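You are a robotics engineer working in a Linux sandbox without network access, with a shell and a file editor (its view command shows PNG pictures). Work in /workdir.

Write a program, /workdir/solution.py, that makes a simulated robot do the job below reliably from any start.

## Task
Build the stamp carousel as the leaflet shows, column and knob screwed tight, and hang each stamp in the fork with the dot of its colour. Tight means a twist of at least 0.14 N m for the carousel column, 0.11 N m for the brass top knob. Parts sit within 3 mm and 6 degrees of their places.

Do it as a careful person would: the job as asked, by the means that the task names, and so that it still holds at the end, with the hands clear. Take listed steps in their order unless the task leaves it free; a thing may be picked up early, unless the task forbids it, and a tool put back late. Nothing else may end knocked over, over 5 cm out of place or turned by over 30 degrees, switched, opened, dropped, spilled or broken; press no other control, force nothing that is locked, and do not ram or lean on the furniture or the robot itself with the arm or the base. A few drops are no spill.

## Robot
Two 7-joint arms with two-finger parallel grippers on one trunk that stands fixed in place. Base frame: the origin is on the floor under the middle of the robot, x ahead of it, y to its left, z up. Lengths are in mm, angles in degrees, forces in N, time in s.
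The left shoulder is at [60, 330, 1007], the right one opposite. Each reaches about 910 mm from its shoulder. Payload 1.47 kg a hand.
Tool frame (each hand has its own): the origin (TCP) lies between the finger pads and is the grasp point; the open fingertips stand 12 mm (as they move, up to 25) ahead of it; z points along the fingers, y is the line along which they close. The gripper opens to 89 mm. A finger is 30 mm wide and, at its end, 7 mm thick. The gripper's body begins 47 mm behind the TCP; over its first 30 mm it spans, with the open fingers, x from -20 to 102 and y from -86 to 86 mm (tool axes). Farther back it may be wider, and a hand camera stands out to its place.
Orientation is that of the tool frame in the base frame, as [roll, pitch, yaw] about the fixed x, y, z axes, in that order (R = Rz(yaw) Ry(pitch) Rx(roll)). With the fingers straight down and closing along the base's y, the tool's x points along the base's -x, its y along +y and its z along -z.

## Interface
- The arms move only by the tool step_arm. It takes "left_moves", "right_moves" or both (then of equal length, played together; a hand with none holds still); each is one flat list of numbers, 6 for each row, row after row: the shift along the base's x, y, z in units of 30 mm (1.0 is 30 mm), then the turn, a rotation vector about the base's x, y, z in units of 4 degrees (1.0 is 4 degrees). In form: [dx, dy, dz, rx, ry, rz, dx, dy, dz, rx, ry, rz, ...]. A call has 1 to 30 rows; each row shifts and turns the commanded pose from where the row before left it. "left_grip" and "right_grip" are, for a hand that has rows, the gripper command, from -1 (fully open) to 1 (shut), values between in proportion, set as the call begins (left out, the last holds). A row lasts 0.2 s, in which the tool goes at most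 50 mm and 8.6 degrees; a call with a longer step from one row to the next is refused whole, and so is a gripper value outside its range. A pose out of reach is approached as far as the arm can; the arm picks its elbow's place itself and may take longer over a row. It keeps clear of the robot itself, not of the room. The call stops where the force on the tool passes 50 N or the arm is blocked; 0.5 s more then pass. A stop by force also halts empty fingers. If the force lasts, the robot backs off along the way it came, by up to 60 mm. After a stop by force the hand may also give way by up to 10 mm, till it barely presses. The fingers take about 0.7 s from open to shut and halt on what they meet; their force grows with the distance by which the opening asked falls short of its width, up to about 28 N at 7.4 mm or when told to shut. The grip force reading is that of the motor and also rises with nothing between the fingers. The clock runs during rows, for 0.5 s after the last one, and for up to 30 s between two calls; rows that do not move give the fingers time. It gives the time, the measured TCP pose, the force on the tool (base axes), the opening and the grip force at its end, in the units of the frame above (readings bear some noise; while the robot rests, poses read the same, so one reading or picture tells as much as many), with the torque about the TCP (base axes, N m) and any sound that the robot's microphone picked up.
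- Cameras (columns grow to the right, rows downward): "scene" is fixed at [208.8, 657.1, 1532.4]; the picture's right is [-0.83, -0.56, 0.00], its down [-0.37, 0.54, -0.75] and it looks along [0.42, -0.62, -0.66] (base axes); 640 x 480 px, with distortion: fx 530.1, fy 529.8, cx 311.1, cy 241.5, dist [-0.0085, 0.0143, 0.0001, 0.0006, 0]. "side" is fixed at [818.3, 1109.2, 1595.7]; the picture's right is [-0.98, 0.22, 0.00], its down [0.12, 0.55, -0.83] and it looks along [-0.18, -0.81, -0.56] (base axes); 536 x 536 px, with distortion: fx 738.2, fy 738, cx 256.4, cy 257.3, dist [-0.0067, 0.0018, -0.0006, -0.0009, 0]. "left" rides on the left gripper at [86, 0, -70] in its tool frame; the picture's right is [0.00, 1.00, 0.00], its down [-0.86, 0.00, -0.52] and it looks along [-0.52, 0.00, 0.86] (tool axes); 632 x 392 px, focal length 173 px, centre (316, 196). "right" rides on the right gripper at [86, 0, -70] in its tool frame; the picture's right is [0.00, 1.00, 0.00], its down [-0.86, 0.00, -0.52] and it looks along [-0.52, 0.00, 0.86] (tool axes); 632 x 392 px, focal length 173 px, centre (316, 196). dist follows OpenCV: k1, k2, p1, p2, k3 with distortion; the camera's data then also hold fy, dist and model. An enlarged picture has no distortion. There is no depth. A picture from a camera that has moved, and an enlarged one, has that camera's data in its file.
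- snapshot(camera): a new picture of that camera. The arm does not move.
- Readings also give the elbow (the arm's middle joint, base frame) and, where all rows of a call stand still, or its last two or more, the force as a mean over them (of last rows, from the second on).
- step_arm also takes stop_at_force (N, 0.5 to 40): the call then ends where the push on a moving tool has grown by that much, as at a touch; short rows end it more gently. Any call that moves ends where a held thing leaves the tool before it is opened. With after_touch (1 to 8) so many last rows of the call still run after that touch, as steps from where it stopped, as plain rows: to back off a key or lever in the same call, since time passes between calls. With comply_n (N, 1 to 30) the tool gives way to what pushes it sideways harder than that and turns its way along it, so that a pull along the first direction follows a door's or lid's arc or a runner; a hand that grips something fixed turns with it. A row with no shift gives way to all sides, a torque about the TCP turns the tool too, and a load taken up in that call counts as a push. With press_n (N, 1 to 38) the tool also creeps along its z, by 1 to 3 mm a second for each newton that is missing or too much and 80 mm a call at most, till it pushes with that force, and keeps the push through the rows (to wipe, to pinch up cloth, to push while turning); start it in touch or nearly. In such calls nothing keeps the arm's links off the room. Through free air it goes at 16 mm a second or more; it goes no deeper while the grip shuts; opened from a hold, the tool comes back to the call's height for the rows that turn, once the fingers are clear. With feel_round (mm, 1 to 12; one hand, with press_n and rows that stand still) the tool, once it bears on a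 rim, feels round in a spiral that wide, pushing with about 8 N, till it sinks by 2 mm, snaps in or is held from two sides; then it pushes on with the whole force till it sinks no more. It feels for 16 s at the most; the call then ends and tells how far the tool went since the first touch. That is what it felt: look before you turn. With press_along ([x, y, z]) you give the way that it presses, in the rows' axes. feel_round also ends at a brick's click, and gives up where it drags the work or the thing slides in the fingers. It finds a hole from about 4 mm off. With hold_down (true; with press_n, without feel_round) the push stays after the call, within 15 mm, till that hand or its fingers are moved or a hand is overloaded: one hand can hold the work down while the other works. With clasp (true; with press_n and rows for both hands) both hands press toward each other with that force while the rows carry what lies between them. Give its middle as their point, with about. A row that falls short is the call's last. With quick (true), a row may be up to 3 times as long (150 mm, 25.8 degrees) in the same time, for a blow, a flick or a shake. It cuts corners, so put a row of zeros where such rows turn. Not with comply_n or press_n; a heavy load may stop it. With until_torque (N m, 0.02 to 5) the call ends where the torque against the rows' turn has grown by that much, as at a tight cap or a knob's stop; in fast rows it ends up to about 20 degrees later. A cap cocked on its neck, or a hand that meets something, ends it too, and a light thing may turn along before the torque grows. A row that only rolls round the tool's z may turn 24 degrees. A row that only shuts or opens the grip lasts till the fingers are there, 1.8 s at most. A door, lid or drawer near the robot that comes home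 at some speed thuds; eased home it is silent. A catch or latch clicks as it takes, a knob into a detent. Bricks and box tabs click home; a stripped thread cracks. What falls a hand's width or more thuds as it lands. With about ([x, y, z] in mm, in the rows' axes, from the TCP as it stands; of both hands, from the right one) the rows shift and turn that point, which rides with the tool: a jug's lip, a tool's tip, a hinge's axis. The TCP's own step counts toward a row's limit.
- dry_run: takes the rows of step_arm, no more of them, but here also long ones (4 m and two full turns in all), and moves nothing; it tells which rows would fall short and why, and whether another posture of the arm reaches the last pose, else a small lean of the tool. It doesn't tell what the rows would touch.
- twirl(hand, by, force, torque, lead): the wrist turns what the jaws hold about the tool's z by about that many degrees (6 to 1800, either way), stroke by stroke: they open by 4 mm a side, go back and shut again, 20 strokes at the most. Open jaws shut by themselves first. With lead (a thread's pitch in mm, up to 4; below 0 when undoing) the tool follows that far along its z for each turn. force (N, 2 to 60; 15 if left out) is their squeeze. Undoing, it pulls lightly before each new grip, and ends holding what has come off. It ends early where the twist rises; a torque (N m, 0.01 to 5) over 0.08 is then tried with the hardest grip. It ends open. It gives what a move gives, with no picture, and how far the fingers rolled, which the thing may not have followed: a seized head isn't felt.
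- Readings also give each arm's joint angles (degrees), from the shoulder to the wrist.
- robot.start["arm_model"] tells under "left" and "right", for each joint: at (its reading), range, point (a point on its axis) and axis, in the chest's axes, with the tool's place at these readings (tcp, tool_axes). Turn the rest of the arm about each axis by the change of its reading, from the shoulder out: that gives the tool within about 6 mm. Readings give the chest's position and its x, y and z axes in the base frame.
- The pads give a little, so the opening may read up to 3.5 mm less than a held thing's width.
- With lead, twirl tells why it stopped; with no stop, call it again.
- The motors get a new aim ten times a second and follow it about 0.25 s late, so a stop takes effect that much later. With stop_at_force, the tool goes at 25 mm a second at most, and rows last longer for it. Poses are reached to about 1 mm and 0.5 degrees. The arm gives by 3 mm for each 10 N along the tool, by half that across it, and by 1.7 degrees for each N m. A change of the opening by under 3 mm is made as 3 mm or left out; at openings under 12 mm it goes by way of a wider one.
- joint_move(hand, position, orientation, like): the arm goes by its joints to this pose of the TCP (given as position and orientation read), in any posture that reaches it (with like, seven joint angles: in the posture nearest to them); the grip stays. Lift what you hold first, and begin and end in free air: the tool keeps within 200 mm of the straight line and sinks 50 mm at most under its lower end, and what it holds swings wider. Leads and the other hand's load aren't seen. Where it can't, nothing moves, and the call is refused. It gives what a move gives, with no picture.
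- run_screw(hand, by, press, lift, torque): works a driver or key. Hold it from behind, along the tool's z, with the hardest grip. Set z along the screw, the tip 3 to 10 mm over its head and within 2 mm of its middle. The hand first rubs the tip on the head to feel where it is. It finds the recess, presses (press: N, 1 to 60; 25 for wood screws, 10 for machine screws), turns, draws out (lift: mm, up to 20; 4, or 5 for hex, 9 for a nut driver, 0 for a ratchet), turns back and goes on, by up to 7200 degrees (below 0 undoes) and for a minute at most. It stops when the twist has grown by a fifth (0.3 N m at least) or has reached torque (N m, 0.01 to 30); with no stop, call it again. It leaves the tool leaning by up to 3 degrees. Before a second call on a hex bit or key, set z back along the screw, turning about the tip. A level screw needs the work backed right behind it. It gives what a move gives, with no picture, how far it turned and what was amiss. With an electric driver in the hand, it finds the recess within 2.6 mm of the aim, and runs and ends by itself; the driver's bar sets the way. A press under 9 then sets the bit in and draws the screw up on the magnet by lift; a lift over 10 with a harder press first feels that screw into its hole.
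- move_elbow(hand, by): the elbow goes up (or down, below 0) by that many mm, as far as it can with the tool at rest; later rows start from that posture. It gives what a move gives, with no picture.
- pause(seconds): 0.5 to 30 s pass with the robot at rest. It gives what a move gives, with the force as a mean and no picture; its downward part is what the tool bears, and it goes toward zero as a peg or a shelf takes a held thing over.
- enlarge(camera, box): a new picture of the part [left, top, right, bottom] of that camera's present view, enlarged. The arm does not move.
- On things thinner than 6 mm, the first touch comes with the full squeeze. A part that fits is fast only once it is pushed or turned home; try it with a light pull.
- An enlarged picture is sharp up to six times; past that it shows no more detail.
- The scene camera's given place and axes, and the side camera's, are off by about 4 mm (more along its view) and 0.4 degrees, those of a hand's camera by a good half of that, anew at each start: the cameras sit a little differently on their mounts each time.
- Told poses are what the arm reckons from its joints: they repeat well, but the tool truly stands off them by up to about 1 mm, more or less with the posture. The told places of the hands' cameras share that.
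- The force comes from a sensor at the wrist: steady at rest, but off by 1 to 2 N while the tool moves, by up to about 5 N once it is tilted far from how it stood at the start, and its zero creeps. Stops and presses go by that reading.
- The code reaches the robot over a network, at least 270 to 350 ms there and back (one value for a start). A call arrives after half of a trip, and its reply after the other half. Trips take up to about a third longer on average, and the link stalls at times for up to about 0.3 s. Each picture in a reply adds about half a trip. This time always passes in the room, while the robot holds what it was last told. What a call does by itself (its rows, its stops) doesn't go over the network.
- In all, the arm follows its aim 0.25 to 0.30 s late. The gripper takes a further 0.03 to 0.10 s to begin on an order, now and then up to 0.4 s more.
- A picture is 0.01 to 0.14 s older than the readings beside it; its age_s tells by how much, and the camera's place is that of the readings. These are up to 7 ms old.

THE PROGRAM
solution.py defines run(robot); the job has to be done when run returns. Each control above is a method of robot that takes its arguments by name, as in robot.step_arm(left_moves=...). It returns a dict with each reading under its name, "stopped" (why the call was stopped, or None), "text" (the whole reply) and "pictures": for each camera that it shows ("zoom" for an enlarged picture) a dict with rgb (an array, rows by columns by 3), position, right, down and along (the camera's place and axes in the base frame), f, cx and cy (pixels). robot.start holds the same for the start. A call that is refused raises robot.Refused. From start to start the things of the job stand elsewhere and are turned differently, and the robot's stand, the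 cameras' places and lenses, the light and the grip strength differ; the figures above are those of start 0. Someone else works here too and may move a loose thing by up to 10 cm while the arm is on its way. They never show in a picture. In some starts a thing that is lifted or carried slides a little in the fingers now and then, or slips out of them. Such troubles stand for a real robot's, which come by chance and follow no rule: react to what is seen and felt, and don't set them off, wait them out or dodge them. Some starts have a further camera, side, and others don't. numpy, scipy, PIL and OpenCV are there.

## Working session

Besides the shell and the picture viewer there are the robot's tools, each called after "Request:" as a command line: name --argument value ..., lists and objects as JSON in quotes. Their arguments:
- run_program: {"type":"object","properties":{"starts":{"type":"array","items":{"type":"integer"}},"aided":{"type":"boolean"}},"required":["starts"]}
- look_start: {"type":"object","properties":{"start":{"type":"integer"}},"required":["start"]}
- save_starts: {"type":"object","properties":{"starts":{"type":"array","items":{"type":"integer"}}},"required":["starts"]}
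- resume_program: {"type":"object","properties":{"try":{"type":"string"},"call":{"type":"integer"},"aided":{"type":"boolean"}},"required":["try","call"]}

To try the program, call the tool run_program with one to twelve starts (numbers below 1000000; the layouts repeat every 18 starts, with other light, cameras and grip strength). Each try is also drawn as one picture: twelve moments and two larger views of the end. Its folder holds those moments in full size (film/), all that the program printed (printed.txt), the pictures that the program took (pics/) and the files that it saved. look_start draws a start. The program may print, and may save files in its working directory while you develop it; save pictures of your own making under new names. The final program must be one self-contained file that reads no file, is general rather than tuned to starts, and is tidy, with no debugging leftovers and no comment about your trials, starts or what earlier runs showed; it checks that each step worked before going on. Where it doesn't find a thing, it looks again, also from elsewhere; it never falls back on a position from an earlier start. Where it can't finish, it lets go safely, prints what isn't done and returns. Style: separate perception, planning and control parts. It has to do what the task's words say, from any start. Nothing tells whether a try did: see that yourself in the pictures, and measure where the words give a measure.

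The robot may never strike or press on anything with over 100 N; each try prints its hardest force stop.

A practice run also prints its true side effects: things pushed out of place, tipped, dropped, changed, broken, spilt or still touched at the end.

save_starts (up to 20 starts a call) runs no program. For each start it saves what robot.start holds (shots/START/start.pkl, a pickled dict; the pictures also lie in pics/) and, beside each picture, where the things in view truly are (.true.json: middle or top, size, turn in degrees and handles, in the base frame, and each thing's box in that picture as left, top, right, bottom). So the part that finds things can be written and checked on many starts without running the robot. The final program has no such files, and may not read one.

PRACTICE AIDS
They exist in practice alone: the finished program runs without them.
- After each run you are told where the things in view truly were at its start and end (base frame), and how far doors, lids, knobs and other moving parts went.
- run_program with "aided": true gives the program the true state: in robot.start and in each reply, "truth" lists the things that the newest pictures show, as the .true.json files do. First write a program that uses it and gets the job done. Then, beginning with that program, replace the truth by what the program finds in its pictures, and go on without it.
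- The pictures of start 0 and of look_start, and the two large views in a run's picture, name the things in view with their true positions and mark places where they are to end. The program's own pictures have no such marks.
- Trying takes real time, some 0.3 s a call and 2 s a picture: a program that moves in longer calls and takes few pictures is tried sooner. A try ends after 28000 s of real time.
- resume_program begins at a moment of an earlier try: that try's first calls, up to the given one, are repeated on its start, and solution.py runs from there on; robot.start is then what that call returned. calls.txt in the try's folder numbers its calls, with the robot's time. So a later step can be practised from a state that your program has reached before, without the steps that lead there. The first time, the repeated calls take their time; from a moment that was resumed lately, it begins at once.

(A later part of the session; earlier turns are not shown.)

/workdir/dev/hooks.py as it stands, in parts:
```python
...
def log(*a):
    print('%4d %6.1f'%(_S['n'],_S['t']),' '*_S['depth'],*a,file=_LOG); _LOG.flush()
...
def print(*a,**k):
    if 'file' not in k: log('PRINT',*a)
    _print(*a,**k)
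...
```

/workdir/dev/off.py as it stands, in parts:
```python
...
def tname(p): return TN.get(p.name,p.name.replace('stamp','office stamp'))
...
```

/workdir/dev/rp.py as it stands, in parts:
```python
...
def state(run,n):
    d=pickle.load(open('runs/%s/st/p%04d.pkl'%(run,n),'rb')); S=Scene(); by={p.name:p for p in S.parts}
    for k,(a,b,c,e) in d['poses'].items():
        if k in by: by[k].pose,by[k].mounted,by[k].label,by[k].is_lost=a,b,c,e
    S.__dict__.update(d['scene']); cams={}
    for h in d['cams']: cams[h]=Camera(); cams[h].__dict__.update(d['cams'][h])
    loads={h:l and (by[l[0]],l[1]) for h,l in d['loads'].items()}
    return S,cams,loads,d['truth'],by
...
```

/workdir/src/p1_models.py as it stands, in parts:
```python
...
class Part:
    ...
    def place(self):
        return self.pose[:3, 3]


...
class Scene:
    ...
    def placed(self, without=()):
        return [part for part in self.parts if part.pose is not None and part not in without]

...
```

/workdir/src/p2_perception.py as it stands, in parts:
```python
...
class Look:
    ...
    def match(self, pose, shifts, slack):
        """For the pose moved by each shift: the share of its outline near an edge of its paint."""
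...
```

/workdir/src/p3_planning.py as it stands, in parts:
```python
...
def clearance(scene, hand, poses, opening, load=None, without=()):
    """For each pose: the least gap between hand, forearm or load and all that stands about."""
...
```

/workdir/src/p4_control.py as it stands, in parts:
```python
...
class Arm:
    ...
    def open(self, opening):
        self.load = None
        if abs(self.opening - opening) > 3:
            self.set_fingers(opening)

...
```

View /workdir/view/a.png

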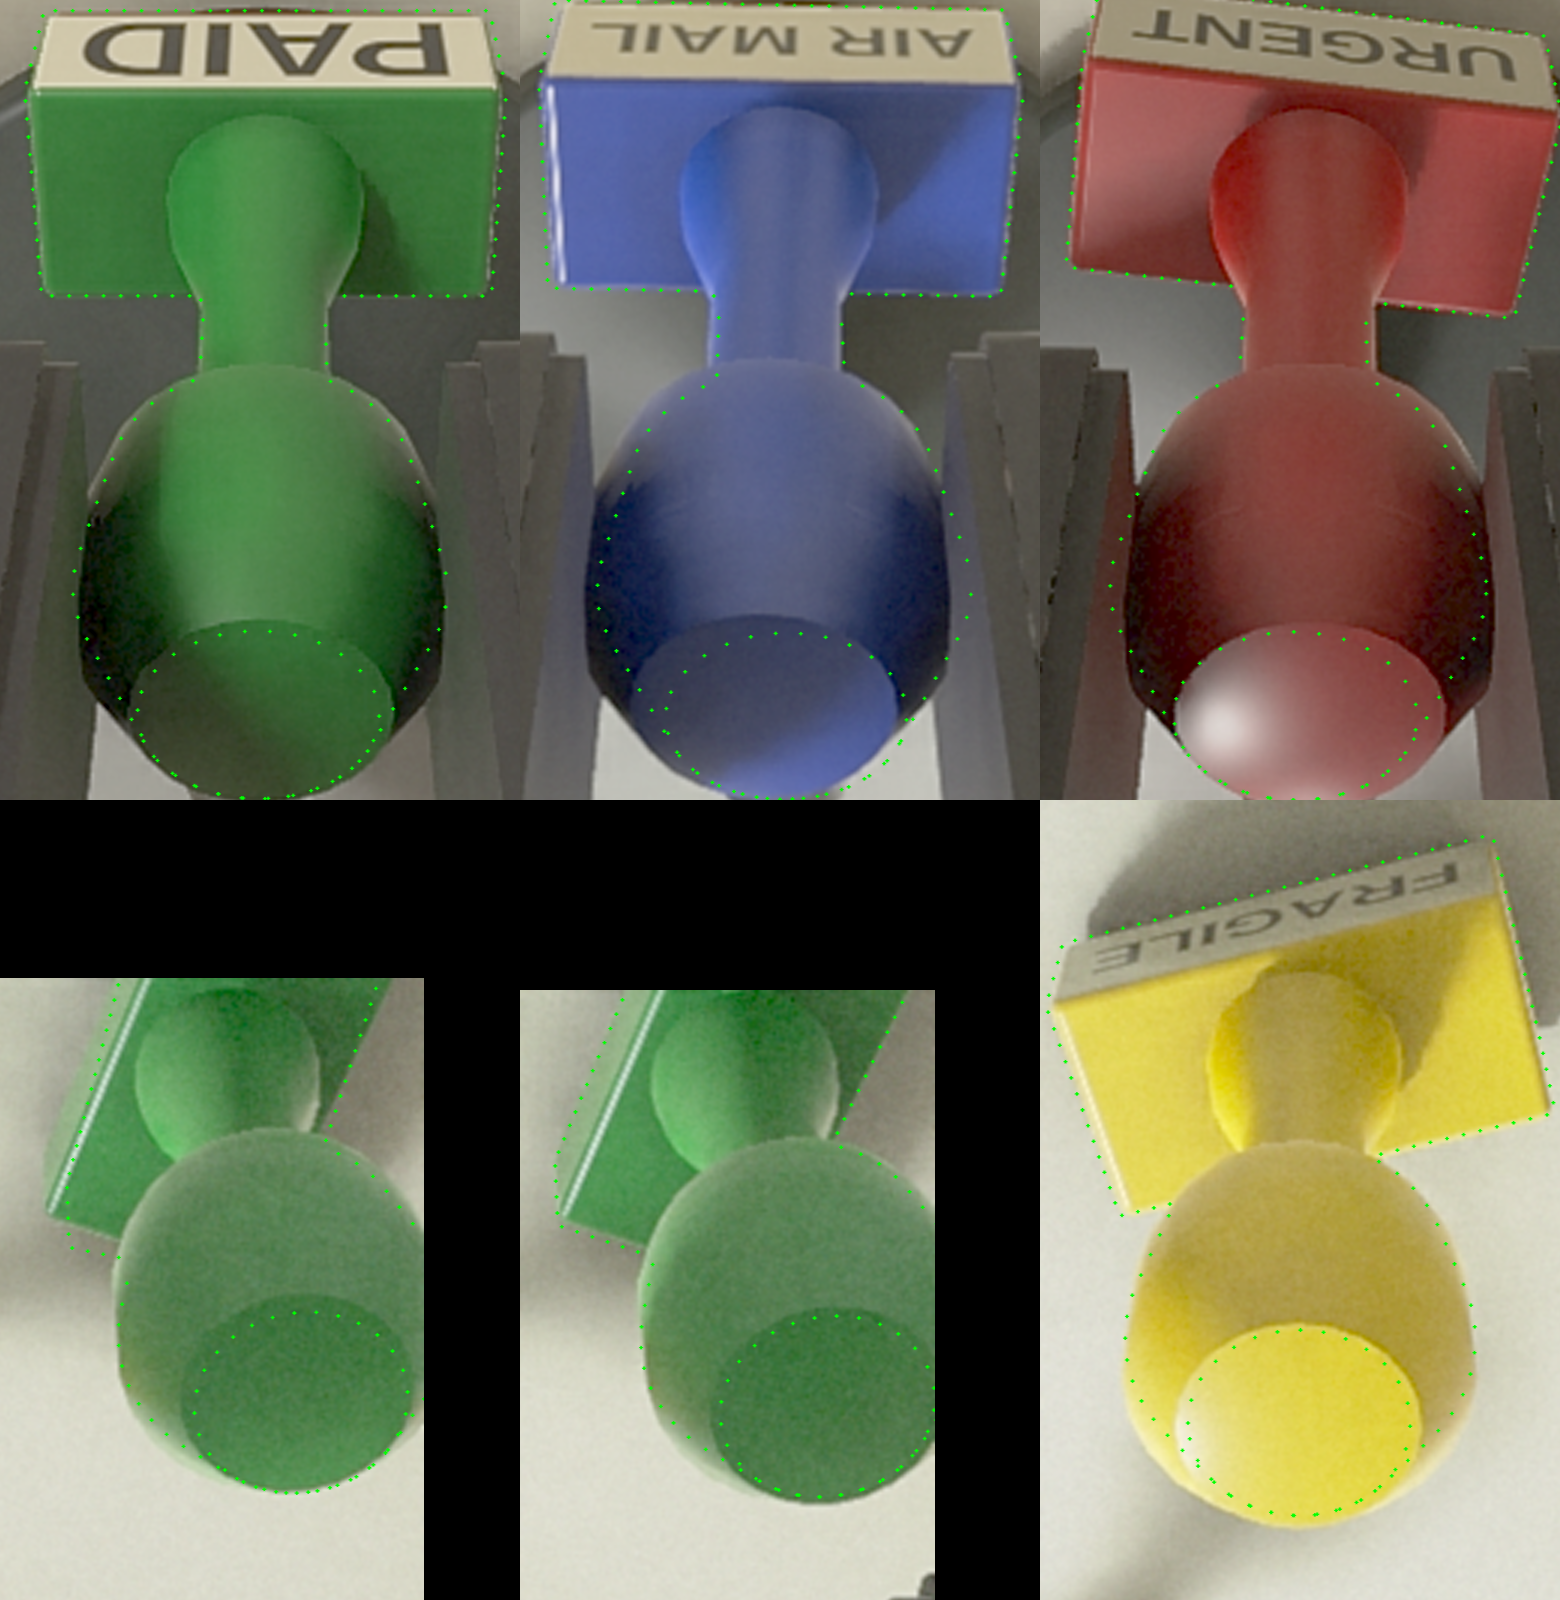

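```bash
cd /workdir && python3 - <<'EOF'
import re,numpy as np
for k in range(12):
    J={'l':[],'r':[]}
    for l in open('runs/014_start%d/log.txt'%k):
        m=re.match(r'\s*(\d+)\s+[\d.]+\s+\. ([lr]) (\w+).*J \[([^\]]*)\]',l)
        if m: J[m[2]].append([int(m[1]),m[3]=='joint']+[float(x) for x in m[4].split()])
    print(k,*['%s n=%d J1 %d..%d J3 %d..%d J5 %d..%d J6 %d..%d J7 %d..%d jm %d |'%(h,len(a),*np.c_[np.min(a,0),np.max(a,0)][2:].ravel(),np.sum(a,0)[1]) for h,a in J.items()])
EOF
grep -E "\. [lr] " runs/014_start7/log.txt | awk 'NR%9==0' | sed -E 's/^ *([0-9]+) +[0-9.]+ +\. ([lr]) [a-z_]+ [0-9]+ +(\{[^}]*\})? *(\[[^]]*\]).* el ([0-9.]+) J (\[[^]]*\]).*/\1\2 \4 \5 \6/; s/ +/ /g' | head -40
python3 - <<'EOF'
exec(open('/workdir/dev/rp.py').read())
S,c,l,T,by=state('014_start2',401); y=by['yellow stamp']
q=np.array([[656.4,-275.6,885.7,-2.2,0.2]])
for p in S.placed([y]): print(p.name,p.place.round(),T[tname(p)]['centre'],clearance(S,'right',q,46,without=[o for o in S.parts if o is not p]))
EOF
```

```text
0 l n=262 J1 -124..40 J3 -30..156 J5 -34..42 J6 29..93 J7 -144..106 jm 0 | r n=16 J1 6..84 J3 -48..22 J5 -33..15 J6 32..93 J7 -141..108 jm 0 |
1 l n=141 J1 -46..54 J3 -41..50 J5 -30..24 J6 30..92 J7 -142..113 jm 0 | r n=42 J1 -27..64 J3 -46..50 J5 -40..13 J6 30..94 J7 -138..120 jm 0 |
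2 l n=43 J1 -136..22 J3 8..132 J5 -43..44 J6 36..105 J7 -48..148 jm 1 | r n=337 J1 -63..57 J3 -46..64 J5 -35..43 J6 28..97 J7 -108..152 jm 0 |
3 l n=407 J1 -10..39 J3 -35..37 J5 -24..13 J6 28..91 J7 -154..107 jm 0 | r n=14 J1 -44..27 J3 -20..51 J5 -29..14 J6 29..94 J7 -101..137 jm 0 |
4 l n=61 J1 22..157 J3 -154..29 J5 -53..53 J6 40..108 J7 -135..126 jm 3 | r n=22 J1 11..58 J3 -46..18 J5 -40..-7 J6 41..94 J7 -140..56 jm 0 |
5 l n=272 J1 -42..40 J3 -29..46 J5 -19..17 J6 28..90 J7 -102..145 jm 0 | r n=23 J1 -9..74 J3 -38..37 J5 -25..12 J6 28..99 J7 -140..108 jm 0 |
6 l n=141 J1 0..82 J3 -52..22 J5 -49..30 J6 28..100 J7 -142..97 jm 0 | r n=14 J1 -15..64 J3 -29..42 J5 -23..8 J6 29..95 J7 -138..110 jm 0 |
7 l n=289 J1 22..176 J3 -135..32 J5 -73..32 J6 40..102 J7 -138..114 jm 0 | r n=15 J1 -27..55 J3 -27..50 J5 -31..14 J6 29..92 J7 -141..114 jm 0 |
8 l n=143 J1 -9..44 J3 -38..53 J5 -27..12 J6 31..92 J7 -155..116 jm 0 | r n=14 J1 -27..64 J3 -29..51 J5 -25..12 J6 28..95 J7 -138..113 jm 0 |
9 l n=76 J1 -16..52 J3 -39..42 J5 -27..20 J6 29..92 J7 -141..109 jm 0 | r n=202 J1 -16..63 J3 -55..40 J5 -18..29 J6 32..99 J7 -142..117 jm 0 |
10 l n=337 J1 -13..60 J3 -48..42 J5 -39..20 J6 30..95 J7 -162..111 jm 0 | r n=114 J1 -16..76 J3 -40..42 J5 -27..11 J6 30..97 J7 -141..117 jm 0 |
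11 l n=39 J1 -4..104 J3 -66..31 J5 -40..47 J6 10..96 J7 -141..108 jm 0 | r n=14 J1 -45..29 J3 -20..56 J5 -32..22 J6 27..91 J7 -102..133 jm 0 |
12l [ 469.2 59.8 1120.1 -0.2 35. ] 1301.0 [ 31. 9. -24. 51. 52.]
29r [ 352.8 151.3 1003.3 47.7 29.9] 1301.0 [ 37. 23. -12. 29. 21.]
46r [ 449.5 -329.7 1119.9 -0. 34.9] 1253.0 [-13. 10. 12. 47. -9.]
60l [640.7 351.6 906.3 44.8 0.1] 1233.2 [ 37. -49. 27. 65. 26.]
72l [507.9 157.1 944.8 -15.2 3.6] 1299.0 [ 80. -58. 1. 55. 5.]
81l [506.5 157.7 946.5 -15.2 4. ] 1300.0 [ 79. -58. -0. 55. 6.]
90l [505.8 156.8 944.4 -15.3 3.6] 1299.9 [ 78. -57. 0. 55. 6.]
99l [506.6 158.1 946.8 -15.3 3.6] 1300.0 [ 77. -56. 0. 55. 6.]
108l [505.5 157.4 944.4 -15.3 4. ] 1300.0 [ 76. -55. -0. 54. 6.]
117l [505.2 158.5 946.6 -15.3 3.6] 1300.1 [ 75. -54. -0. 55. 6.]
126l [507.5 158. 944. -15.3 3.5] 1299.1 [ 74. -53. 1. 55. 5.]
136l [631.6 92.5 906.1 -30.5 3.3] 1219.0 [ 55. -43. 28. 64. -24.]
149l [630.9 91.5 930.9 -60.1 0. ] 1219.1 [ 49. -37. 22. 72. -50.]
161l [503.6 158. 947. -15.2 4.2] 1298.8 [117. -97. 7. 55. 1.]
170l [503.3 158.4 945.2 -14.9 4.6] 1299.1 [117. -97. 8. 54. 0.]
179l [502.4 157.2 947.3 -15. 4.2] 1297.8 [116. -97. 8. 55. 0.]
188l [504.3 157.2 944.8 -15. 4.6] 1299.1 [115. -95. 8. 54. 0.]
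197l [504.5 155.7 947.1 -15. 4.2] 1297.9 [113. -93. 9. 55. -0.]
206l [505.1 159.5 944.8 -15. 4.2] 1297.9 [112. -93. 8. 54. -0.]
215l [502.6 159.6 947.3 -15. 4.7] 1298.1 [118. -99. 11. 54. -2.]
225l [629.8 94. 907.2 -29.9 6.8] 1209.1 [ 158. -121. -39. 62. 16.]
238l [458.1 110.6 967.2 44.9 0.1] 1296.0 [ 129. -104. 13. 64. 64.]
250l [504. 157.9 945.5 -15. 4.4] 1299.9 [ 139. -118. 1. 54. 6.]
259l [502.8 157.3 947.8 -15.3 4.2] 1301.0 [ 138. -116. 2. 54. 5.]
268l [505. 157.5 945.4 -15.3 4.2] 1299.9 [ 136. -115. 0. 54. 6.]
277l [502.1 157.7 947.9 -15.3 4.5] 1300.9 [ 134. -113. 2. 54. 5.]
286l [503. 159.4 945.1 -15.3 4.2] 1300.1 [ 132. -111. 2. 54. 5.]
295l [505.3 157.6 947.5 -15.2 4.2] 1300.1 [ 130. -109. 1. 54. 6.]
304l [501.6 158.2 942.4 -15.2 4.2] 1299.9 [ 128. -107. 2. 54. 4.]
313l [503.5 158.3 928.8 -6. 0. ] 1292.0 [ 132. -108. -12. 58. 24.]
324l [482.5 364.4 830.8 45.3 -0.2] 1290.8 [ 106. -111. -16. 40. 52.]
336l [507.9 161.5 994.3 -60.3 -0.4] 1299.0 [ 139. -117. -2. 68. -38.]
347l [626.7 -2. 830.8 -45.2 0. ] 1074.1 [171. -99. -73. 87. 14.]
leaflet [ 820. -237.  804.] [912.0, -236.0, 933.0] [30.]
foot [ 675. -135.  800.] [675.0, -134.0, 819.0] [30.]
wheel [ 675. -135.  930.] [675.0, -135.0, 940.0] [1.68]
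red stamp [693. -81. 879.] [693.0, -81.0, 916.0] [30.]
green stamp [ 727. -306.  800.] [728.0, -305.0, 837.0] [30.]
blue stamp [ 555. -229.  800.] [556.0, -230.0, 837.0] [30.]
purple stamp [ 608. -393.  800.] [609.0, -394.0, 837.0] [30.]
black stamp [ 761. -408.  800.] [762.0, -408.0, 837.0] [30.]
knob [ 675. -135.  952.] [675.0, -134.0, 966.0] [30.]
column [ 675. -135.  824.] [675.0, -134.0, 894.0] [30.]
```

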